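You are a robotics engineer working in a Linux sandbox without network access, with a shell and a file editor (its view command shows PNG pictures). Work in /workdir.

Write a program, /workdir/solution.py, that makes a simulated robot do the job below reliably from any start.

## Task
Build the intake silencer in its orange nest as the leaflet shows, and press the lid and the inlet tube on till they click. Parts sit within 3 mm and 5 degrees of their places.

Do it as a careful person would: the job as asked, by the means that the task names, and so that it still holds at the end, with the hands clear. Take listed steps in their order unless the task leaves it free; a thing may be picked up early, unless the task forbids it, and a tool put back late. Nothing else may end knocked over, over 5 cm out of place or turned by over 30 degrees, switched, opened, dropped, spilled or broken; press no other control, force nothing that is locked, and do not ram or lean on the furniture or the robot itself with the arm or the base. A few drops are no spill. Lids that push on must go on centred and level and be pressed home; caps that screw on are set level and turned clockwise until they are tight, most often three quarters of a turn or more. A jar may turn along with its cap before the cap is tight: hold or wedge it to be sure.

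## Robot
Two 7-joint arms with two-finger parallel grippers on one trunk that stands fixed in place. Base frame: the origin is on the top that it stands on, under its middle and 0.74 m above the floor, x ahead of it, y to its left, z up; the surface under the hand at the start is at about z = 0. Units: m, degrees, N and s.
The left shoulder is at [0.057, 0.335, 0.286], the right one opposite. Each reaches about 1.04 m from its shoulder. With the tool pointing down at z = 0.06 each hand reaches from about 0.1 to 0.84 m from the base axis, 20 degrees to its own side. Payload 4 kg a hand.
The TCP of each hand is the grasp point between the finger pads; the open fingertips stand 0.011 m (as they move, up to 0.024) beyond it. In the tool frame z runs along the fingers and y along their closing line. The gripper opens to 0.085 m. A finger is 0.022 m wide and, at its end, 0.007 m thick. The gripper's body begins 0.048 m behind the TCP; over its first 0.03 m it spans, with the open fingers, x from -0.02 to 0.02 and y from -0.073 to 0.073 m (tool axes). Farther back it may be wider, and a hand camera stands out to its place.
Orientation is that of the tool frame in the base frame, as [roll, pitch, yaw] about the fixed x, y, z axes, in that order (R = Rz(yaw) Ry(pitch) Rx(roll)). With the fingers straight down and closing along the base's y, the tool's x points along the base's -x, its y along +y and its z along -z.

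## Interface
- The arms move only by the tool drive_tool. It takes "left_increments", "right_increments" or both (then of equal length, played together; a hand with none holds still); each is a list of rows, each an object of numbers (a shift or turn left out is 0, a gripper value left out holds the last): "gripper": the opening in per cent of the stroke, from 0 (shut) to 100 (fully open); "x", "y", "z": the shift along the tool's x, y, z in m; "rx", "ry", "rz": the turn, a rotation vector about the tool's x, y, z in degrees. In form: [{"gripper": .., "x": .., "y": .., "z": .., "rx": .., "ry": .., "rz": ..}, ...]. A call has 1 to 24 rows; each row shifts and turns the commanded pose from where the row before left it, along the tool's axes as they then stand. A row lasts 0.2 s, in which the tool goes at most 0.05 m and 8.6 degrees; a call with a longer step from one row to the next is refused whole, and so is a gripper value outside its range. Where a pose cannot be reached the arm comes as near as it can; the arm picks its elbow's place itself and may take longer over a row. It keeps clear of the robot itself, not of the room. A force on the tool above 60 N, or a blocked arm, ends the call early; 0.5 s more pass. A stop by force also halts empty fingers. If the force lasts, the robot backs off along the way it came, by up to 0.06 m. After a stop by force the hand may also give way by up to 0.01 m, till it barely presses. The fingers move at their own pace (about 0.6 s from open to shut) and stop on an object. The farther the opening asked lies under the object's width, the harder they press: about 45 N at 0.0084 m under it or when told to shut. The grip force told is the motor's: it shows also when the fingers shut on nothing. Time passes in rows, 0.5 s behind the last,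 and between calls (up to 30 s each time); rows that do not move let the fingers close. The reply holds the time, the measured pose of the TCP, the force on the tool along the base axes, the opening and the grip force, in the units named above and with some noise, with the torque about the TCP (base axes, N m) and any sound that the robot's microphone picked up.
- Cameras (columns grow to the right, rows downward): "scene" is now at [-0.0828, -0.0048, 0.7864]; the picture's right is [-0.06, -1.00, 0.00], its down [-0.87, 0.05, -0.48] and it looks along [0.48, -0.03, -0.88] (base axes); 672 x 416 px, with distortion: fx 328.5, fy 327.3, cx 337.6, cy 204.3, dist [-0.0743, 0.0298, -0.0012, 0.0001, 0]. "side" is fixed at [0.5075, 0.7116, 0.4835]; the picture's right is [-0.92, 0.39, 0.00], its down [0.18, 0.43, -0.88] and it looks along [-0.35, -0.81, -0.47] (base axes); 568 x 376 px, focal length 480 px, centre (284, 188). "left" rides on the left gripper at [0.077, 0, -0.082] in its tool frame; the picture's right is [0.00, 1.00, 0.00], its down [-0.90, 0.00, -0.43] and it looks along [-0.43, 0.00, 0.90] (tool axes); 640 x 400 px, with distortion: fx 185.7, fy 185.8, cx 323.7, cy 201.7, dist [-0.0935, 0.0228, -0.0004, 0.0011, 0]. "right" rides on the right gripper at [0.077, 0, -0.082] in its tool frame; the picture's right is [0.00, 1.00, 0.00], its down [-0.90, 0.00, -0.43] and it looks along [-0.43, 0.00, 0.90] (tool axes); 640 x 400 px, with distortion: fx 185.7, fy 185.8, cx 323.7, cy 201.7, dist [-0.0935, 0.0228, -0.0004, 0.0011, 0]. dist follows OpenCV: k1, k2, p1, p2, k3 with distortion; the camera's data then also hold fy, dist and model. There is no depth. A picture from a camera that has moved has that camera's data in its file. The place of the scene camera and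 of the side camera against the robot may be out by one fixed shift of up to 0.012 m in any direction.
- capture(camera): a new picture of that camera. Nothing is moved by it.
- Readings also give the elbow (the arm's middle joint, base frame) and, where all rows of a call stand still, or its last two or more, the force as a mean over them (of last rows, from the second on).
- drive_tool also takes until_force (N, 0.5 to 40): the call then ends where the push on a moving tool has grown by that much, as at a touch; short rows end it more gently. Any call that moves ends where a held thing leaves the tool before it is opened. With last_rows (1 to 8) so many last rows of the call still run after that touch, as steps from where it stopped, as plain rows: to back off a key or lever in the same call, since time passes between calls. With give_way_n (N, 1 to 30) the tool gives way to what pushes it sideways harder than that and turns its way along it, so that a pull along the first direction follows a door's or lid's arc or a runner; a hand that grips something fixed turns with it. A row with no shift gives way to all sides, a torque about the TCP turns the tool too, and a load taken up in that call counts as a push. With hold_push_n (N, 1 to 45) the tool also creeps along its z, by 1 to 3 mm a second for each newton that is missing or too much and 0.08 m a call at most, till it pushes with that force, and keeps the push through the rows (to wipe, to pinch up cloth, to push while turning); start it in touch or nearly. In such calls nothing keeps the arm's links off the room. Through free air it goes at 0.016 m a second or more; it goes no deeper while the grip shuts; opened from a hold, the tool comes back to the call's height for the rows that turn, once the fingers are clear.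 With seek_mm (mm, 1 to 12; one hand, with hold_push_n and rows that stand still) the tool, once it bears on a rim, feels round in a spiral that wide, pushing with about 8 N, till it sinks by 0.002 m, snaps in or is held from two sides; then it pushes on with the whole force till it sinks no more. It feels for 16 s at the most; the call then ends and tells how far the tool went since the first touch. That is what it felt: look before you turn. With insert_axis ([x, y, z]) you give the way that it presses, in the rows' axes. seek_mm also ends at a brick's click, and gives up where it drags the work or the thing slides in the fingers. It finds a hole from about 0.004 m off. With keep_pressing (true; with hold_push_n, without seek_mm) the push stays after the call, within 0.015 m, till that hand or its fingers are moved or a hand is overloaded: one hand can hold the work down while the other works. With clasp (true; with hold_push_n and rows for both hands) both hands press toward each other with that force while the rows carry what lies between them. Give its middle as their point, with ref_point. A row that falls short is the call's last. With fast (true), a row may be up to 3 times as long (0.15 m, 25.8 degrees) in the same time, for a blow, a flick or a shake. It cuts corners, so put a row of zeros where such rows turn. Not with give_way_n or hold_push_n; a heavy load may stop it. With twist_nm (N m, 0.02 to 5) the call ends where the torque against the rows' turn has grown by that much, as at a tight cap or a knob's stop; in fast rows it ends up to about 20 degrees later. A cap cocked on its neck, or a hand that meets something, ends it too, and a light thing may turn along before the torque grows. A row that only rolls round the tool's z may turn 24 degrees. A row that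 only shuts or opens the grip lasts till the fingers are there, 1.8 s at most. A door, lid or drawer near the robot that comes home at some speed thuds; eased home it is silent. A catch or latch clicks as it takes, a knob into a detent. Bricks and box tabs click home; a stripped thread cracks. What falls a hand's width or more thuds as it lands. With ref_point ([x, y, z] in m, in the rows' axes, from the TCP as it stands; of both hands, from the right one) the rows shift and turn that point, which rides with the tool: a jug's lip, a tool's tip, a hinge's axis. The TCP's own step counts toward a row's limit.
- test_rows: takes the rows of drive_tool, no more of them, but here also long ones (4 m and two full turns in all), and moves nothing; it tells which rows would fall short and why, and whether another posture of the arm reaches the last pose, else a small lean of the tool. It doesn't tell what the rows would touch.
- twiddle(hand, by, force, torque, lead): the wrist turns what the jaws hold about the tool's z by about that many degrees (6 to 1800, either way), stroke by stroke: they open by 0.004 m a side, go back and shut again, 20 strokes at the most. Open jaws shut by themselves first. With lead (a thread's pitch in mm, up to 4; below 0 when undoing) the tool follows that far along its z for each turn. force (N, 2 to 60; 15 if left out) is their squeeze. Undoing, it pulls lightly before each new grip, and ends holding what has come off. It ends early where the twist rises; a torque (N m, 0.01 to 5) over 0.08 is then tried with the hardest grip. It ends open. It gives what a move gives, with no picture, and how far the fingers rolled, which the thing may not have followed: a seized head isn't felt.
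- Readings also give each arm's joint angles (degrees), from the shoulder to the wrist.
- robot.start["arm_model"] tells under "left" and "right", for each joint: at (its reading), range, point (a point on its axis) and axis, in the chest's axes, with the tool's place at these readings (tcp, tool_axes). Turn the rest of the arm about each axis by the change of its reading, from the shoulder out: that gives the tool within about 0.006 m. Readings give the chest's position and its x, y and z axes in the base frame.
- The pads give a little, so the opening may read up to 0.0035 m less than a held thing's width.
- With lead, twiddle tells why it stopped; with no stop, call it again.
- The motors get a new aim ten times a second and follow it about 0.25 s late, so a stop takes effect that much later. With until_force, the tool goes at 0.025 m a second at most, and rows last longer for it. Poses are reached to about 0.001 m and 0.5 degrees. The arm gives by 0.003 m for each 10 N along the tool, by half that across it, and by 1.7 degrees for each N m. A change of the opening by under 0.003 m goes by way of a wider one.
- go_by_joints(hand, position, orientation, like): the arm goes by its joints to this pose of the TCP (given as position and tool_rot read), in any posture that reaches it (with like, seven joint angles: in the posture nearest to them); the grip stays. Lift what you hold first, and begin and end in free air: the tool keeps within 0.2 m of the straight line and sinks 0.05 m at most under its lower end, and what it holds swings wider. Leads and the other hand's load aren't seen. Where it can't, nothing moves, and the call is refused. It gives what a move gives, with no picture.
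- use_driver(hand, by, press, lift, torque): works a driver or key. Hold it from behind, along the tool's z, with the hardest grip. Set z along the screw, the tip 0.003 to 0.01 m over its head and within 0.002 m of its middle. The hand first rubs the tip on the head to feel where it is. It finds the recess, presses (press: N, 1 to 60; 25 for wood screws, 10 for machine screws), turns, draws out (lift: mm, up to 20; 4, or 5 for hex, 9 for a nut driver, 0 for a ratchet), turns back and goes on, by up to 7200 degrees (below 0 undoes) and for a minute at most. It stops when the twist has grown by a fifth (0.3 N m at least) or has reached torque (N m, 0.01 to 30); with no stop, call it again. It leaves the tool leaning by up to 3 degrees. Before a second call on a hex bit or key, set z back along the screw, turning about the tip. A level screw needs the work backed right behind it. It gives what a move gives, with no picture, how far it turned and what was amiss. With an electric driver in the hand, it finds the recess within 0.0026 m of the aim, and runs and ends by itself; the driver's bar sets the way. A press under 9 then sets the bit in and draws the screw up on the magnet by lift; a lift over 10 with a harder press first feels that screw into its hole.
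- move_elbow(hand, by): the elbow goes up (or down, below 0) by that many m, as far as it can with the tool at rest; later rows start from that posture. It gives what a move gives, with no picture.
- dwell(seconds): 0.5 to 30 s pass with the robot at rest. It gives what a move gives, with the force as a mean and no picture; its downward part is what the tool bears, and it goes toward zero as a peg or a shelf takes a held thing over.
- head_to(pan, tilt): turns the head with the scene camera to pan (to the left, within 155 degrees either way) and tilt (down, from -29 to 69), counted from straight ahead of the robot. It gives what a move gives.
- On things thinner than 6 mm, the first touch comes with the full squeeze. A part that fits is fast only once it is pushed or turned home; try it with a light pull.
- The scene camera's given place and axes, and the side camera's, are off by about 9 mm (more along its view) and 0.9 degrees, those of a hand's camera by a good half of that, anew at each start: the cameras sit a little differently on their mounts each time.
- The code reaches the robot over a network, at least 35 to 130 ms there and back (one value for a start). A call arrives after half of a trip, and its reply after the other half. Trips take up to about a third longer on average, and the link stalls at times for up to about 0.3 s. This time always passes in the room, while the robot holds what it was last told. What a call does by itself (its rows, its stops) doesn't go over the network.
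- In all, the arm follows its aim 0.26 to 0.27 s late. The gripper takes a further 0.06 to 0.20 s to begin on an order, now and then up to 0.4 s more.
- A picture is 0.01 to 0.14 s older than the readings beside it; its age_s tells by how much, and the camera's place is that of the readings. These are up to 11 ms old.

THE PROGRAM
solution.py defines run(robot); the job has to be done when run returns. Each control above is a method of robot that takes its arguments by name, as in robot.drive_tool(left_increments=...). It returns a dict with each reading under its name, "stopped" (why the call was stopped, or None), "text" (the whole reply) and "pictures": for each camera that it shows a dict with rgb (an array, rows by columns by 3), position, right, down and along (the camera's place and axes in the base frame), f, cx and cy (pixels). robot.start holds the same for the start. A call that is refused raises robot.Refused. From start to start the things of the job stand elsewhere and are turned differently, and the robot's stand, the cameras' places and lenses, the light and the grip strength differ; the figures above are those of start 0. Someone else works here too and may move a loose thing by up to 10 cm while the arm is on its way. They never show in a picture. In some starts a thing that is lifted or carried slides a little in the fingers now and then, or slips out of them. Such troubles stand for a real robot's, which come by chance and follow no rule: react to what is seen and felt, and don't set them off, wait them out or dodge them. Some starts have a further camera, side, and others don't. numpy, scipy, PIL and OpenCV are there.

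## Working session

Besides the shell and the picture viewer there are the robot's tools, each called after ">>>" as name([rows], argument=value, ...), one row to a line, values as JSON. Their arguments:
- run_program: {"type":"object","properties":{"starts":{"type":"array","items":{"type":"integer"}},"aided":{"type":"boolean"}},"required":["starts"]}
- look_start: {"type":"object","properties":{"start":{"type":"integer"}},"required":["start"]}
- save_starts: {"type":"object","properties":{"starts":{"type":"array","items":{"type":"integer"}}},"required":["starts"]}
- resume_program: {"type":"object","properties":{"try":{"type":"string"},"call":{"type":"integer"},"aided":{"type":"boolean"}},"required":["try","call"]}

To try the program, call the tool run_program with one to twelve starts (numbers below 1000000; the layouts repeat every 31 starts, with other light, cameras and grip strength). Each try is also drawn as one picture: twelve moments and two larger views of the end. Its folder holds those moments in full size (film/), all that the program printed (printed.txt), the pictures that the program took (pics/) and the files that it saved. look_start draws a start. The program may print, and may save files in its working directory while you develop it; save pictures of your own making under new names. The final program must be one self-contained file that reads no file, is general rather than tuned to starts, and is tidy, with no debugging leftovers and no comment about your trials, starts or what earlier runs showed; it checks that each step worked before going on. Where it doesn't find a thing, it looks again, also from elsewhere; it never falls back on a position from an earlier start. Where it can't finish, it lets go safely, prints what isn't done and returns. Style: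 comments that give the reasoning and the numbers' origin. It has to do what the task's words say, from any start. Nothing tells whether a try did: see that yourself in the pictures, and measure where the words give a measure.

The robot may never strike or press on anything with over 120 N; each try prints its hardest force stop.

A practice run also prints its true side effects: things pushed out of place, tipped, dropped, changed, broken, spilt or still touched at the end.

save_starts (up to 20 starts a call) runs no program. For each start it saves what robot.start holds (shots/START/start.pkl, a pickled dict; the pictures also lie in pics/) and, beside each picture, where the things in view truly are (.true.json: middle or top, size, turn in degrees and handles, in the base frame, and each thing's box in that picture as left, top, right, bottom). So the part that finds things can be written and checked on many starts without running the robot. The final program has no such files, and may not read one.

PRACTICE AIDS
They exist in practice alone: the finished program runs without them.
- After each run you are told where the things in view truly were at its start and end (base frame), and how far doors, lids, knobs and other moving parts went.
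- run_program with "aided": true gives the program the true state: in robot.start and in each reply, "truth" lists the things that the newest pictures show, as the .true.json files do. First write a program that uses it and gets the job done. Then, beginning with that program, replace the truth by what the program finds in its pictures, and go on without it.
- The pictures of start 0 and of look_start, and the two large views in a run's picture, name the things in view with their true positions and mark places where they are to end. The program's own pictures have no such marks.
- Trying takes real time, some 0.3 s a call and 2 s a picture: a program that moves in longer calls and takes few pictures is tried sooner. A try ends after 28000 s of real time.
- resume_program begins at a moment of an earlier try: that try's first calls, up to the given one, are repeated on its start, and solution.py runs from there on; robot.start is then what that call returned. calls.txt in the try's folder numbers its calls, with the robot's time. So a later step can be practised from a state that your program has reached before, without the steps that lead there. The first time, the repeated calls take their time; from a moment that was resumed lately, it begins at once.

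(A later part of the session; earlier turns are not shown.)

View /tmp/a.png

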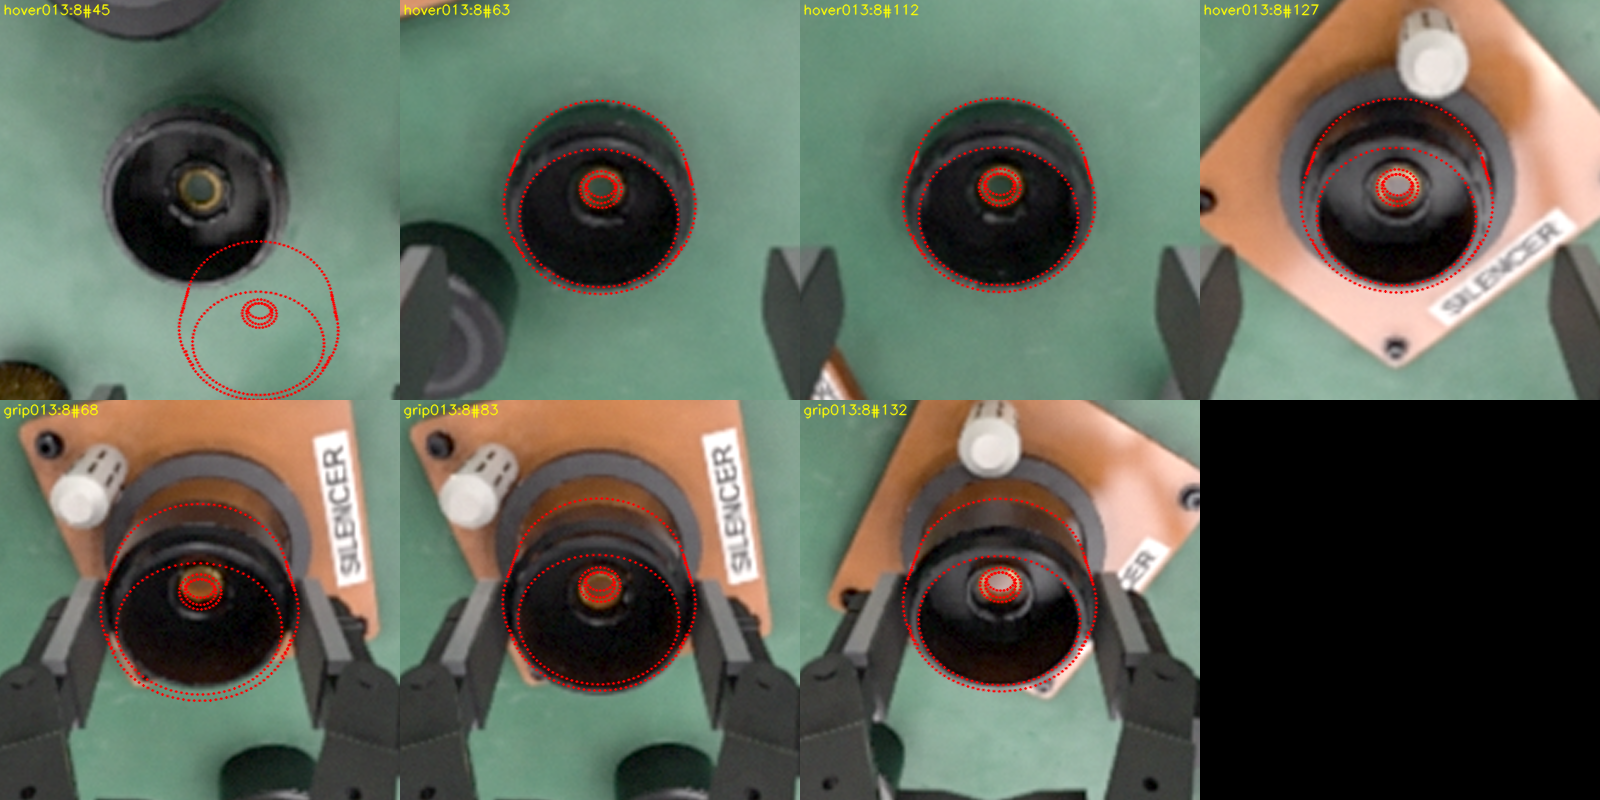

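```bash
cd /workdir; ls; ls src dev runs; cat dev/build.sh; wc -l src/*; cat src/a_geometry.py src/b_view.py
```

```text
dev
pics
runs
shots
solution.py
src
start0
dev:
base.py
bench.pkl
bench2_0.pkl
bench2_1.pkl
build.sh
cal0.py
cal1.py
cal5.pkl
cases
cases.py
col.py
data.py
ed.py
geo.py
hooks.py
kin.py
lib.py
mock.py
prof.py
ringfit.py
rz.py
sheet.py
src_v1
t_bench.py
t_close.py
t_grip.py
t_head.py
t_hov.py
t_score.py
testhooks.py
truthhooks.py

runs:
003_start24
004_start0
005_start0
006_start0
007_start0
008_start0
010_start1
011_start0
011_start2
011_start23
011_start24
011_start26
011_start28
012_start0
012_start17
012_start4
012_start9
013_start12
013_start13
013_start29
013_start3
013_start7
013_start8

src:
a_geometry.py
b_view.py
c_bench.py
d_parts.py
e_world.py
f_arm.py
g_job.py
#!/bin/bash
cd /workdir; cat src/[a-y]_*.py > solution.py
[ "$1" = final ] || cat dev/hooks.py >> solution.py
python3 -m py_compile solution.py && wc -l solution.py; rm -rf __pycache__
  124 src/a_geometry.py
  144 src/b_view.py
  159 src/c_bench.py
  166 src/d_parts.py
  210 src/e_world.py
  282 src/f_arm.py
  524 src/g_job.py
 1609 total
"""Builds the intake silencer in its nest: bowl, core, element, lid, inlet tube.

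The head camera finds the nest, the leaflet and the wall. Each hand camera is calibrated on the
nest and then measures the parts, which are all bodies of revolution. Every move is first played
through on a model of the arm and the bench. Each part goes round one loop (look, grip, carry,
feel into place, look) until a picture shows it seated, so a part that was moved, slid or fell is
simply found again. Lengths are in metres and angles in radians unless a name says otherwise.
"""
import copy
import functools
import itertools
from collections import namedtuple

import cv2
import numpy as np
from scipy.optimize import least_squares
from scipy.spatial.transform import Rotation

MM = 1e-3
DEG = np.pi / 180
UP = np.array([0.0, 0.0, 1.0])
HANDS = ('left', 'right')


class Stuck(Exception):
    """The job cannot go on."""


class Upset(Exception):
    """A step went wrong in a way that a fresh look and another attempt may mend."""


# ------------------------------------------------------------------------------------ geometry

def norm(v):
    return np.linalg.norm(v, axis=-1)


def unit(v):
    return v / np.maximum(norm(v), 1e-12)[..., None]


def heading(angle):
    return np.stack([np.cos(angle), np.sin(angle), np.zeros_like(angle)], -1)


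def spin(angle):
    """Matrix of a turn about the vertical."""
    return Rotation.from_rotvec(UP * angle).as_matrix()


def wrap(angle):
    return (angle + np.pi) % (2 * np.pi) - np.pi


def angle_between(a, b):
    return np.arccos(np.clip((unit(a) * unit(b)).sum(-1), -1, 1))


def ramp(value, low, high):
    return np.clip((value - low) / (high - low), 0, 1)


def grid(*axes):
    """Every combination of the given values, one to a row."""
    return np.stack(np.meshgrid(*axes, indexing='ij'), -1).reshape(-1, len(axes)).astype(float)


def axes_along(axis):
    """Some right-handed axes whose third is the given one."""
    side = unit(np.cross(axis, UP if abs(axis[2]) < 0.7 else [1, 0, 0]))
    return np.c_[side, np.cross(axis, side), axis]


def tool_axes(pose):
    """Tool axes (as columns) of poses [x, y, z, yaw, lean].

    The fingers always close along a level line, so five numbers are enough. At yaw 0 the camera
    is on the robot's side of the hand; a positive lean tips the hand so that the camera is on top.
    """
    out, lean = heading(pose[..., 3]), pose[..., 4, None]
    x = -out * np.cos(lean) + UP * np.sin(lean)
    z = -out * np.sin(lean) - UP * np.cos(lean)
    return np.stack([x, np.cross(z, x), z], -1)


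class Block:
    """A convex solid, given by outward normals and a point on each face."""

    def __init__(self, normals, points, margin=0.0):
        self.normals = np.float32(normals)
        self.offsets = np.float32((self.normals * points).sum(1) + margin)[:, None]

    def distance(self, columns):
        return (self.normals @ columns - self.offsets).max(0)


def box(origin, yaw, low, high, margin=0.0):
    axes = spin(yaw).T
    corners = origin + np.array([low] * 3 + [high] * 3) @ axes
    return Block(np.r_[-axes, axes], corners, margin)


class Cylinder:
    """A rod from foot to top, or a sleeve if it has a bore."""

    def __init__(self, foot, top, radius, bore=-1.0, margin=0.0):
        along = np.subtract(top, foot)
        self.foot, self.axes = np.float32(foot)[:, None], np.float32(axes_along(unit(along)).T)
        self.length, self.radius, self.bore, self.margin = map(float, (norm(along), radius, bore, margin))

    def distance(self, columns):
        x, y, along = self.axes @ (columns - self.foot)
        across = np.sqrt(x * x + y * y)
        side, end = np.maximum(across - self.radius, self.bore - across), np.maximum(-along, along - self.length)
        return np.where((side > 0) & (end > 0), np.sqrt(side * side + end * end), np.maximum(side, end)) - self.margin


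def clearance(solids, points):
    """Distance from each point to the nearest of the solids; negative inside one."""
    columns = np.ascontiguousarray(points.reshape(-1, 3).T, np.float32)
    return functools.reduce(np.minimum, (solid.distance(columns) for solid in solids)).reshape(points.shape[:-1])


# ------------------------------------------------------------------------------------ pictures

GREEN, ORANGE, AMBER, WARM, BLUE, WHITE, GREY, DARK, BLACK, SLOTTED = range(10)
MAT_COLOUR = np.float32([0.71, 1.0, 0.85])  # red, green and blue of the mat against white paper
PEDESTAL = 20  # added to pixel values, it makes that ratio the same at any exposure


class View:
    """One picture with its camera, its colours sorted into the materials of the job."""

    def __init__(self, data):
        self.focal = np.array([data['f'], data.get('fy', data['f'])])
        self.centre = np.array([data['cx'], data['cy']])
        self.lens = np.array(data.get('dist', np.zeros(5)), float)
        self.position = np.array(data['position'], float)
        self.axes = Rotation.from_matrix(np.c_[data['right'], data['down'], data['along']]).as_matrix()
        self.usable = np.ones(data['rgb'].shape[:2], np.float32)

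        # The mat fills much of any picture, so it is the reference for exposure and colour cast.
        rgb = cv2.GaussianBlur(data['rgb'].astype(np.float32), (0, 0), 0.5)
        mat = (rgb[..., 1] > 1.2 * rgb[..., 0]) & (rgb[..., 1] > 1.05 * rgb[..., 2])
        reference = np.median(rgb[mat] if mat.mean() > 0.02 else rgb.reshape(-1, 3), axis=0)
        level = reference[1] + 1
        balance = (level + PEDESTAL) * MAT_COLOUR / (reference + PEDESTAL)
        rgb = np.maximum((rgb + PEDESTAL) * balance - PEDESTAL, 0) / level
        self.tone = np.sqrt(rgb + 0.05)
        light = rgb.mean(-1)
        red = (rgb[..., 0] - rgb[..., 1]) / (light + 0.15)
        blue = (rgb[..., 2] - rgb[..., 1]) / (light + 0.15)
        grey = ramp(red, -0.2, -0.1) * ramp(red, 0.3, 0.15) * ramp(blue, 0.4, 0.2) * ramp(blue, -0.4, -0.25)
        orange = ramp(red, 0.15, 0.35) * ramp(blue + red, -0.1, 0.1) * ramp(light, 0.3, 0.5)
        amber = ramp(red, -0.05, 0.1) * ramp(blue + red, 0.1, -0.1) * ramp(blue, -0.15, -0.3)
        patch = np.ones((5, 5))  # wider than a slot of the core, and as wide as the rib between two
        self.materials = np.stack([
            ramp(red, -0.08, -0.18) * ramp(blue, 0.05, -0.03) * ramp(light, 0.25, 0.4),
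            orange,
            amber,
            ramp(red - blue, 0.1, 0.35),  # brass and filter paper take on the colour of what is round them
            ramp(blue, 0.15, 0.4) * ramp(red, -0.1, -0.25),
            grey * ramp(light, 0.8, 1.15),
            grey * ramp(light, 0.12, 0.22),
            np.maximum(grey * ramp(light, 1.15, 0.8), ramp(rgb.max(-1), 0.5, 0.3)),
            ramp(light, 0.3, 0.15),
            cv2.dilate(ramp(1 - light / (cv2.morphologyEx(light, cv2.MORPH_CLOSE, patch) + 1e-6), 0.05, 0.2), patch),
        ]).astype(np.float32)

        # The direction of the edge at each pixel, as cosine and sine of twice its normal's angle. Slopes
        # under 0.02 a pixel fade out: those are grain and soft shadows.
        dx, dy = (cv2.Sobel(self.tone, -1, *order, scale=1 / 8) for order in ((1, 0), (0, 1)))
        xx, yy, xy = (cv2.GaussianBlur((a * b).sum(-1), (0, 0), 0.6) for a, b in ((dx, dx), (dy, dy), (dx, dy)))
        self.edges = np.stack([xx - yy, 2 * xy], -1) / (xx + yy + 0.02 ** 2)[..., None]

    def remounted(self, mount):
        """The same picture with the camera shifted and turned by mount, in its own axes."""
        view = copy.copy(self)
        view.position = self.position + self.axes @ mount[:3]
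        view.axes = self.axes @ Rotation.from_rotvec(mount[3:]).as_matrix()
        return view

    def project(self, points):
        local = (points - self.position) @ self.axes
        depth = np.maximum(local[..., 2], 1e-3)
        x, y = local[..., 0] / depth, local[..., 1] / depth
        k1, k2, p1, p2, k3 = self.lens
        r2 = np.minimum(x * x + y * y, 6.0)  # beyond the picture's corners the lens model folds back
        radial = 1 + r2 * (k1 + r2 * (k2 + r2 * k3))
        bent = np.stack([x * (radial + 2 * p1 * y + 2 * p2 * x) + p2 * r2,
                         y * (radial + 2 * p1 * y + 2 * p2 * x) + p1 * r2], -1)
        return np.clip(bent * self.focal + self.centre, -2000, 2000)

    def project_lines(self, points, tangents):
        """Pixels of points on some lines, and the lines' normals in the picture."""
        pixels = self.project(points)
        return pixels, unit(self.project(points + 0.1 * MM * tangents) - pixels)[:, ::-1] * [1, -1]

    def edge_along(self, pixels, normals):
        """1 where a clear edge has this normal, -1 where one runs across, about 0 elsewhere."""
        x, y = normals.T
        return (sample(self.edges, pixels) * np.c_[x * x - y * y, 2 * x * y]).sum(-1)

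    def plan_view(self, image, corner, size, step):
        """An image of this view laid on the level plane through corner; rows run along x."""
        cells = grid(np.arange(size), np.arange(size), [0]).reshape(size, size, 3)
        return sample(image, self.project(corner + step * cells))


def sample(image, pixels, method=cv2.INTER_LINEAR):
    """Interpolated values of an image at pixels of any array shape; zero outside the picture."""
    flat = pixels.reshape(-1, 2).astype(np.float32)
    padded = np.pad(flat, ((0, 256 - len(flat) % 256), (0, 0))).reshape(-1, 256, 2)
    values = cv2.remap(image, padded, None, method).reshape(-1, *image.shape[2:])
    return values[:len(flat)].reshape(pixels.shape[:-1] + image.shape[2:])


def find_edges(view, points, tangents, reach):
    """The colour edge nearest to each model point: its pixel, its normal and whether it was found."""
    pixels, normals = view.project_lines(points, tangents)
    along = normals[:, ::-1] * [-1, 1]
    steps = np.arange(-reach - 0.75, reach + 0.8, 0.25)
    line = pixels[:, None] + steps[:, None] * normals[:, None]
    tones = np.mean([sample(view.tone, line + side * along[:, None], cv2.INTER_CUBIC) for side in (-0.7, 0, 0.7)], 0)
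    strength, steps = norm(tones[:, 4:] - tones[:, :-4]), steps[2:-2]
    before, here, after = strength[:, :-2], strength[:, 1:-1], strength[:, 2:]
    peaks = here * (here >= before) * (here > after) * np.exp(-0.5 * (steps[1:-1] / reach) ** 2)
    best = np.arange(len(points)), peaks.argmax(1)
    vertex = 0.5 * (after - before)[best] / np.maximum((2 * here - before - after)[best], 1e-6)
    shift = steps[1:-1][best[1]] + 0.25 * np.clip(vertex, -0.5, 0.5)
    edges = pixels + shift[:, None] * normals
    clear = (peaks[best] > 0.035) & (view.edge_along(edges, normals) > 0.2)  # 0.035: about twice the grain
    return edges, normals, clear & (sample(view.usable, pixels) > 0.99)


def fit_edges(guess, spread, place, outline, reaches):
    """Adjusts some numbers until a model's edges lie on the edges in the pictures.

    place(x) gives the views and the model's origin and axes; outline(view, origin, axes) gives the
    points and tangents, in the model's axes, that a view should show. spread is how far each number
    may be off. Returns the numbers and the share of the outline that has an edge within 0.7 pixel.
    """
    x = np.array(guess, float)
    for reach in reaches:
        views, origin, axes = place(x)
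        marks, total = [], 0
        for view in views:
            points, tangents = outline(view, origin, axes)
            world = origin + points @ axes.T
            pixels, normals, found = find_edges(view, world, tangents @ axes.T, reach)
            marks.append((points[found], pixels[found], normals[found]))
            total += (sample(view.usable, view.project(world)) > 0.99).sum()

        def misses(trial):
            views, origin, axes = place(trial)
            return np.concatenate([((view.project(origin + points @ axes.T) - pixels) * normals).sum(1)
                                   for view, (points, pixels, normals) in zip(views, marks)])

        miss = misses(x)
        slopes = np.stack([(misses(x + 1e-3 * step) - miss) / 1e-3 for step in np.diag(spread)], 1)
        for _ in range(4):
            weighted = slopes.T / (1 + (4 * miss / reach) ** 2)  # Cauchy weights drop foreign edges
            x = x - spread * np.linalg.solve(weighted @ slopes + np.eye(len(x)), weighted @ miss + (x - guess) / spread)
            miss = misses(x)
    return x, (np.abs(miss) < 0.7).sum() / max(total, 20)
```

```bash
cd /workdir; cat src/c_bench.py src/d_parts.py
```

```text
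# ----------------------------------------------------------------------------------- the bench

# The nest, measured from the middle of its ring with x toward the wall and the label in front.
PLATE_LOW, PLATE_HIGH = np.array([-58, -60, 0]) * MM, np.array([50, 60, 10]) * MM
PLATE_TOP = PLATE_HIGH[2]
RING_BORE, RING_RADIUS, RING_TOP = 28.6 * MM, 37 * MM, 17.5 * MM
SCREWS, SCREW_RADIUS, SCREW_TOP = grid([-48, 40], [-50, 50], [0]) * MM, 5 * MM, 15 * MM
# The peg board is no part of the silencer, but parts may stand on it or close beside it.
BOARD_LOW, BOARD_HIGH = np.array([-60, -30, 0]) * MM, np.array([60, 30, 12]) * MM
BOSS_LOW, BOSS_HIGH = np.array([-42, -12, 0]) * MM, np.array([42, 12, 17]) * MM  # at either end
# The leaflet: an A3 sheet on a wedge, measured from the middle of its lower edge.
LEAFLET_WIDTH, LEAFLET_DEPTH, LEAFLET_TOP, LEAFLET_SLOPE = 0.42, 0.193, 0.265, 60 * DEG

Spot = namedtuple('Spot', 'origin yaw')


def match_flat(view, centre, reach, height, pattern, yaws):
    """Best place of a flat pattern within reach of centre, and its score (1 is a perfect match).

    pattern(x, y) gives pairs of a material and the weight that it has at these points.
    """
    step, half = 3 * MM, 30
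    size = 2 * (int(reach / step) + half) + 1
    corner = np.array([centre[0], centre[1], height]) - step * (size // 2) * np.array([1, 1, 0])
    plan = {material: view.plan_view(view.materials[material] * view.usable, corner, size, step)
            for material in (GREEN, ORANGE, WHITE, DARK)}
    cells = step * grid(np.arange(-half, half + 1), np.arange(-half, half + 1), [0])
    best = (-1.0, None)
    for yaw in yaws:
        x, y, _ = (cells @ spin(yaw)).T.reshape(3, 2 * half + 1, 2 * half + 1)
        score = sum(cv2.matchTemplate(plan[material], weights.astype(np.float32), cv2.TM_CCORR)
                    for material, weights in pattern(x, y))
        row, column = np.unravel_index(score.argmax(), score.shape)
        if score.max() > best[0]:
            best = (score.max(), Spot((corner + step * np.array([row + half, column + half, 0])) * [1, 1, 0], yaw))
    return best[1], best[0]


def outside_rectangle(x, y, low, high):
    return np.maximum.reduce([low[0] - x, x - high[0], low[1] - y, y - high[1]])


def share(region):
    return region / region.sum()


def nest_pattern(x, y):
    """Orange with a dark ring and a label. The mat all round tells it from the leaflet's pictures."""
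    out, radius = outside_rectangle(x, y, PLATE_LOW, PLATE_HIGH), np.hypot(x, y)
    ring = (radius > RING_BORE) & (radius < RING_RADIUS)
    label = (x < -42 * MM) & (x > -54 * MM) & (np.abs(y) < 26 * MM)
    around = share((out > 2 * MM) & (out < 14 * MM))
    return [(ORANGE, 0.5 * share((out < 0) & ~ring & ~label) - 0.2 * share(ring) - 0.1 * share(label) - 0.3 * around),
            (DARK, 0.1 * share(ring)), (GREEN, 0.4 * around - 0.4 * share(out < 0))]


def board_pattern(x, y):
    out = outside_rectangle(x, y, BOARD_LOW, BOARD_HIGH)
    around = share((out > 2 * MM) & (out < 12 * MM))
    return [(WHITE, 0.7 * share(out < 0) - 0.7 * around), (GREEN, 0.3 * around - 0.3 * share(out < 0))]


def rectangle_outline(camera, low, high):
    """The top edges of a slab whose sides are turned away from the camera: these are sharp."""
    points, tangents = [], []
    for axis, corner, sign in ((0, low, -1), (0, high, 1), (1, low, -1), (1, high, 1)):
        if sign * (camera[axis] - corner[axis]) < 0:
            edge = np.linspace(low + 10 * MM, high - 10 * MM, 20)
            edge[:, axis], edge[:, 2] = corner[axis], high[2]
            points.append(edge)
            tangents.append(np.tile(np.eye(3)[1 - axis], (20, 1)))
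    return np.concatenate(points), np.concatenate(tangents)


def nest_outline(view, origin, axes):
    """The plate's rim and the two edges of the ring against the orange."""
    camera = (view.position - origin) @ axes
    out = heading(np.linspace(0, 2 * np.pi, 72, endpoint=False))
    facing = out @ camera
    pieces = [rectangle_outline(camera, PLATE_LOW, PLATE_HIGH)]
    for radius, level in ((RING_RADIUS, RING_TOP), (RING_BORE, PLATE_TOP)):
        far_side = out[facing < radius]
        pieces.append((radius * far_side + level * UP, np.cross(UP, far_side)))
    return tuple(np.concatenate(piece) for piece in zip(*pieces))


def board_outline(view, origin, axes):
    return rectangle_outline((view.position - origin) @ axes, BOARD_LOW, BOARD_HIGH)


def find_leaflet(view, nest):
    """Matches the leaflet's two rows of orange pictures on pale paper, behind the nest."""
    columns = np.array([-0.153, -0.051, 0.051, 0.153])
    pictures = np.r_[grid(columns, [0.2]), grid(columns[:3], [0.052]), grid([0.12, 0.19], [0.035, 0.1])]
    paper = np.r_[grid(np.linspace(-0.2, 0.2, 11), [0.008, 0.15]), grid([-0.102, 0], [0.052, 0.2]),
                  grid([-0.2], [0.05, 0.1, 0.2, 0.25])]
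    mat = grid(np.linspace(-0.2, 0.2, 11), [-0.012])

    def on_sheet(marks):
        across, up = marks.T
        return np.c_[np.where(up > 0, up * np.cos(LEAFLET_SLOPE), up), -across, np.maximum(up, 0) * np.sin(LEAFLET_SLOPE)]

    maps = {material: cv2.GaussianBlur(view.materials[material], (0, 0), 2) for material in (WHITE, GREEN)}
    maps[ORANGE] = cv2.GaussianBlur(view.materials[[ORANGE, AMBER]].max(0), (0, 0), 4)
    origins = nest.origin + grid(np.arange(0.05, 0.4, 0.008), np.arange(-0.45, 0.45, 0.008), [0]) @ spin(nest.yaw).T
    best = (-1.0, None)
    for yaw in nest.yaw + DEG * np.arange(-30, 31, 3):
        score = sum(weight * sample(maps[material], view.project(origins[:, None] + on_sheet(marks) @ spin(yaw).T)).mean(1)
                    for marks, material, weight in ((pictures, ORANGE, 0.5), (paper, WHITE, 0.3), (mat, GREEN, 0.2)))
        if score.max() > best[0]:
            best = (score.max(), Spot(origins[score.argmax()], yaw))
    return best[1], best[0]


def find_mat(view, nest):
    """Outline of the bench top: the convex hull of the green that reaches up to the nest."""
    step, size = 5 * MM, 400
    corner = nest.origin - step * (size // 2) * np.array([1, 1, 0])
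    green = (view.plan_view(view.materials[GREEN], corner, size, step) > 0.5).astype(np.uint8)
    _, labels = cv2.connectedComponents(cv2.morphologyEx(green, cv2.MORPH_OPEN, np.ones((3, 3))))
    near = labels[size // 2 - 60:size // 2 + 60, size // 2 - 60:size // 2 + 60]
    cells = np.argwhere(np.isin(labels, near[near > 0]))
    hull = cv2.convexHull(cells.astype(np.int32))[:, 0]
    return corner + step * np.c_[hull, np.zeros(len(hull))]


def calibrate(views, nest):
    """A hand camera's mounting error and the nest's true place, from several views of the nest.

    The tool's readings are exact, so whatever changes with the hand's turn and height is due to
    the mount. Returns the mount, the nest and the share of the outline that fits.
    """
    def fitted_at(view, rise):
        spot, _ = match_flat(view, nest.origin, 0.06, PLATE_TOP + rise, nest_pattern, nest.yaw + DEG * np.array([-4, 0, 4]))
        return fit_edges([*spot.origin[:2], rise, spot.yaw], np.array([5 * MM, 5 * MM, 8 * MM, 4 * DEG]),
                         lambda x: ([view], x[:3], spin(x[3])), nest_outline, (4, 3, 2, 2))

    def seen_from(view):
        x, _ = max((fitted_at(view, rise) for rise in np.arange(-24, 25, 8) * MM), key=lambda result: result[1])
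        return view.project(x[:3] + corners @ spin(x[3]).T)

    def place(x):
        return [view.remounted(x[:6]) for view in views], np.r_[x[6:8], 0], spin(x[8])

    def misses(x):
        moved, origin, axes = place(x)
        seen = np.array([view.project(origin + corners @ axes.T) for view in moved])
        return np.r_[(seen - marks).ravel(), (x - guess) / spread]

    # Each view is fitted alone first, which needs no calibration and gives the joint fit its start.
    corners = grid([-0.04, 0.04], [-0.04, 0.04], [PLATE_TOP])
    marks = np.array([seen_from(view) for view in views])
    guess = np.r_[np.zeros(6), nest.origin[:2], nest.yaw]
    spread = np.r_[5 * MM, 5 * MM, 12 * MM, np.full(3, DEG), 20 * MM, 20 * MM, 4 * DEG]
    x = least_squares(misses, guess, x_scale=spread, loss='soft_l1').x
    x, fit = fit_edges(x, spread, place, nest_outline, (3, 2, 1.5, 1.5))
    return x[:6], Spot(np.r_[x[6:8], 0], x[8]), fit


# ----------------------------------------------------------------------------------- the parts

State = namedtuple('State', 'foot axis')  # middle of a part's underside, and the way to its top


class Part:
    """A body of revolution; all sizes are given in mm.

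    colour: the material that it is first spotted by.
    profile: its section, from the foot round the outside to the top, as radius, height and the
        material of the face that begins there.
    rings: circles inside the silhouette that show well, as radius and height.
    seat: height of its foot when it is home.
    catch: how far above that it may stop and yet be in, which is less than it would stand on a rim.
    width, grips, over: the diameter to grip, the heights for that (the best first), and how far the
        fingertips reach past that height.
    snaps: whether it has to be pressed past a catch.
    """

    def __init__(self, name, colour, profile, rings, bore, seat, catch, width, grips, over, snaps=False):
        self.name, self.colour, self.snaps = name, colour, snaps
        self.bore, self.seat, self.catch, self.width, self.over = np.multiply([bore, seat, catch, width, over], MM)
        self.grips = np.multiply(grips, MM)
        corners = np.array([corner[:2] for corner in profile]) * MM
        self.radius, self.height = corners.max(0)
        self.faces = list(zip(corners, np.roll(corners, -1, 0)))
        self.colours = sorted({corner[2] for corner in profile})

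        # The section on a 0.1 mm raster, shrunk by 0.3 mm so that grazing rays do not count as hidden.
        self.filled = np.zeros((500, 300), np.uint8)
        cv2.fillPoly(self.filled, [np.round(corners / MM * 10 + [0, 10]).astype(np.int32)], 1)
        self.filled = cv2.erode(self.filled, np.ones((7, 7)))

        def circle(radius, height, spacing):
            out = heading(np.linspace(0, 2 * np.pi, int(8 + 2 * np.pi * radius / spacing), endpoint=False))
            return radius * out + height * UP, out

        spacing = (self.radius + self.height) / 30
        self.rims = [np.concatenate(c) for c in zip(*(circle(*corner, spacing) for corner in corners if corner[0] > 0))]
        self.rings = [np.concatenate(c) for c in zip(*(circle(r * MM, z * MM, spacing) for r, z in rings))]
        skin = []
        for (start, end), corner in zip(self.faces, profile):
            if start[0] or end[0]:
                count, (dr, dz) = int(np.ceil(norm(end - start) / (2.5 * spacing))), end - start
                for radius, height in start + (end - start) * ((np.arange(count) + 0.5) / count)[:, None]:
                    points, out = circle(radius, height, 2.5 * spacing)
                    skin.append((points, (dz * out - dr * UP) * radius / (count * len(out)), np.full(len(out), corner[2])))
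        self.skin, self.areas, self.skin_colours = (np.concatenate(c) for c in zip(*skin))

    def middle(self, state):
        return state.foot + state.axis * self.height / 2

    def flipped(self, state):
        return State(state.foot + state.axis * self.height, -state.axis)

    def corners(self, state):
        return state.foot + self.rims[0] @ axes_along(state.axis).T

    def solid(self, state, margin=0.0):
        return Cylinder(state.foot, state.foot + state.axis * self.height, self.radius, self.bore or -1.0, margin)

    def crosses(self, points, directions):
        """Whether rays from points on the surface pass through the part."""
        along = points[:, None] + np.arange(0.4 * MM, 2 * self.radius + self.height, 1.2 * MM)[:, None] * directions[:, None]
        rows = np.clip(along[..., 2] * 1e4 + 10.5, 0, 499).astype(int)
        columns = np.minimum(np.hypot(along[..., 0], along[..., 1]) * 1e4 + 0.5, 299).astype(int)
        return self.filled[rows, columns].any(1)

    def silhouette(self, camera):
        """Points and tangents of the outline that a camera sees, all in the part's own axes."""
        points, tangents = [self.rims[0]], [np.cross(UP, self.rims[1])]
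        for start, end in self.faces:
            dr, dz = end - start
            if dz > 2 * MM:
                radius, height = np.linspace(start, end, int(dz / (1.5 * MM)) + 2)[1:-1].T
                cosine = (start[0] + dr / dz * (camera[2] - start[1])) / max(np.hypot(*camera[:2]), 1e-9)
                for side in (-1, 1) if abs(cosine) < 1 else ():
                    out = heading(np.arctan2(camera[1], camera[0]) + side * np.arccos(cosine))
                    points.append(radius[:, None] * out + height[:, None] * UP)
                    tangents.append(np.tile(unit(dr * out + dz * UP), (len(radius), 1)))
        points, tangents = np.concatenate(points), np.concatenate(tangents)
        sight = unit(camera - points)
        free = ~self.crosses(points, sight) & ~self.crosses(points, -sight)
        return points[free], tangents[free]

    def outline(self, view, origin, axes, covers):
        camera = (view.position - origin) @ axes
        points, tangents = self.silhouette(camera)
        shown = ~self.crosses(self.rings[0], unit(camera - self.rings[0]))
        points, tangents = np.r_[points, self.rings[0][shown]], np.r_[tangents, np.cross(UP, self.rings[1][shown])]
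        shown = in_sight(view.position, origin + points @ axes.T, covers)
        return points[shown], tangents[shown]

    def rate(self, views, state, shifts, covers):
        """How well colours and edges bear out this state, shifted by each of the shifts: 0 to 1.

        Each material counts the same, however small its faces: the brass ring tells the bowl from the lid.
        """
        axes, middle = axes_along(state.axis), self.middle(state)
        sums = np.zeros((3, 1 + len(self.colours), len(shifts)))  # what fits, what shows, what might show
        for view in views:
            slide = (view.project(middle + shifts) - view.project(middle))[:, None]
            points, tangents = self.outline(view, state.foot, axes, covers)
            pixels, normals = view.project_lines(state.foot + points @ axes.T, tangents @ axes.T)
            samples = [(view.edge_along(pixels + slide, normals), pixels, np.ones(len(pixels)))]

            sight = unit((view.position - state.foot) @ axes - self.skin)
            weights = (self.areas * sight).sum(1)
            shown = weights > 0
            shown[shown] = ~self.crosses(self.skin[shown], sight[shown])
            shown[shown] = in_sight(view.position, state.foot + self.skin[shown] @ axes.T, covers)
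            for colour in self.colours:
                group = shown & (self.skin_colours == colour)
                pixels = view.project(state.foot + self.skin[group] @ axes.T)
                samples.append((sample(view.materials[colour], pixels + slide), pixels, weights[group] / MM ** 2))
            for i, (values, pixels, weights) in enumerate(samples):
                usable = sample(view.usable, pixels + slide) * weights
                sums[:, i] += (values * usable).sum(1), usable.sum(1), np.full(len(shifts), weights.sum())
        fits, shows, might = sums
        shares = np.clip((fits + 0.5) / (np.maximum(shows, 0.35 * might) + 1), 0.02, 1)  # what is hidden counts a half
        return np.sqrt(shares[0] * np.exp(np.log(shares[1:]).mean(0)))

    def refine(self, views, state, covers, free, reaches=(3, 2, 1.5, 1.5)):
        """Fits the part's edges. free holds rows of a shift and a tipping of the axis that it may make."""
        middle, axes = self.middle(state), axes_along(state.axis)

        def place(x):
            change = x @ free
            turned = Rotation.from_rotvec(change[3:]).as_matrix() @ axes
            return views, middle + change[:3] - turned[:, 2] * self.height / 2, turned

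        x, fit = fit_edges(np.zeros(len(free)), np.ones(len(free)), place,
                           lambda view, origin, turned: self.outline(view, origin, turned, covers), reaches)
        _, foot, turned = place(x)
        return State(foot, turned[:, 2]), fit


def in_sight(camera, points, covers):
    """Whether none of the solids near these points hides them."""
    if not covers:
        return np.ones(len(points), bool)
    along = points[:, None] + np.arange(1, 70, 2.5)[:, None] * MM * unit(camera - points)[:, None]
    return clearance(covers, along).min(1) > -0.3 * MM


# In the leaflet's order. The sizes are read off the parts; the seats follow from the stack: the bowl
# on the plate, core and element on its 4 mm floor, the lid on its shoulder, the tube on the collar.
# The fingertips have to end above the nest's ring (bowl) or the bowl's rim (core and element).
BOWL = Part('bowl', BLACK, [(4.8, 0, DARK), (28, 0, DARK), (28, 18, DARK), (25, 18, DARK), (25, 24.5, DARK), (22.4, 24.5, BLACK),
                     (22.4, 4, DARK), (10.3, 4, DARK), (10.3, 8, DARK), (8.7, 8, DARK), (8.7, 4, DARK), (6.5, 4, WARM), (4.8, 4, DARK)],
            rings=[(6.5, 4), (4.8, 4), (22.4, 24.5)], bore=22.4, seat=10, catch=2.5, width=56, grips=(15, 18, 10), over=5)
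CORE = Part('core', WHITE, [(0, 0, WHITE), (7, 0, GREY), (8, 1, GREY), (8, 8, SLOTTED), (8, 28, GREY), (8, 33, WHITE),
                            (5, 36, WHITE), (0, 36, WHITE)],
            rings=[(8, 33)], bore=0, seat=14, catch=2.5, width=16, grips=(26, 29, 18), over=6)
ELEMENT = Part('element', AMBER, [(11.3, 0, GREY), (21, 0, GREY), (21, 2, WARM), (21, 29, GREY), (21, 30.5, GREY),
                           (11.3, 30.5, GREY), (11.3, 29, WARM), (11.3, 2, GREY)],
               rings=[(21, 29), (21, 0), (11.3, 30.5), (11.3, 2)], bore=11.3, seat=14, catch=2.5, width=42, grips=(26.5, 30, 16), over=4.5)
LID = Part('lid', DARK, [(26, 0, DARK), (28, 0, DARK), (28, 27.2, GREY), (26.5, 29.2, GREY), (8.5, 29.2, DARK), (8.5, 36.5, GREY),
                   (5.4, 36.5, BLACK), (5.4, 27, DARK), (26, 27, DARK)],
           rings=[(17, 29.2), (21, 29.2), (5.4, 36.5)], bore=0, seat=28, catch=4, width=56, grips=(17, 20), over=7, snaps=True)
TUBE = Part('tube', BLUE, [(0, 0, BLUE), (4.5, 0, BLUE), (4.5, 10, BLUE), (8, 10, BLUE), (8, 12, BLUE), (6.7, 12, BLUE),
                     (6.7, 46, BLUE), (0, 46, BLUE)],
            rings=[(6.5, 46)], bore=0, seat=55, catch=6, width=13, grips=(28, 32), over=10, snaps=True)
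PARTS = (BOWL, CORE, ELEMENT, LID, TUBE)
```

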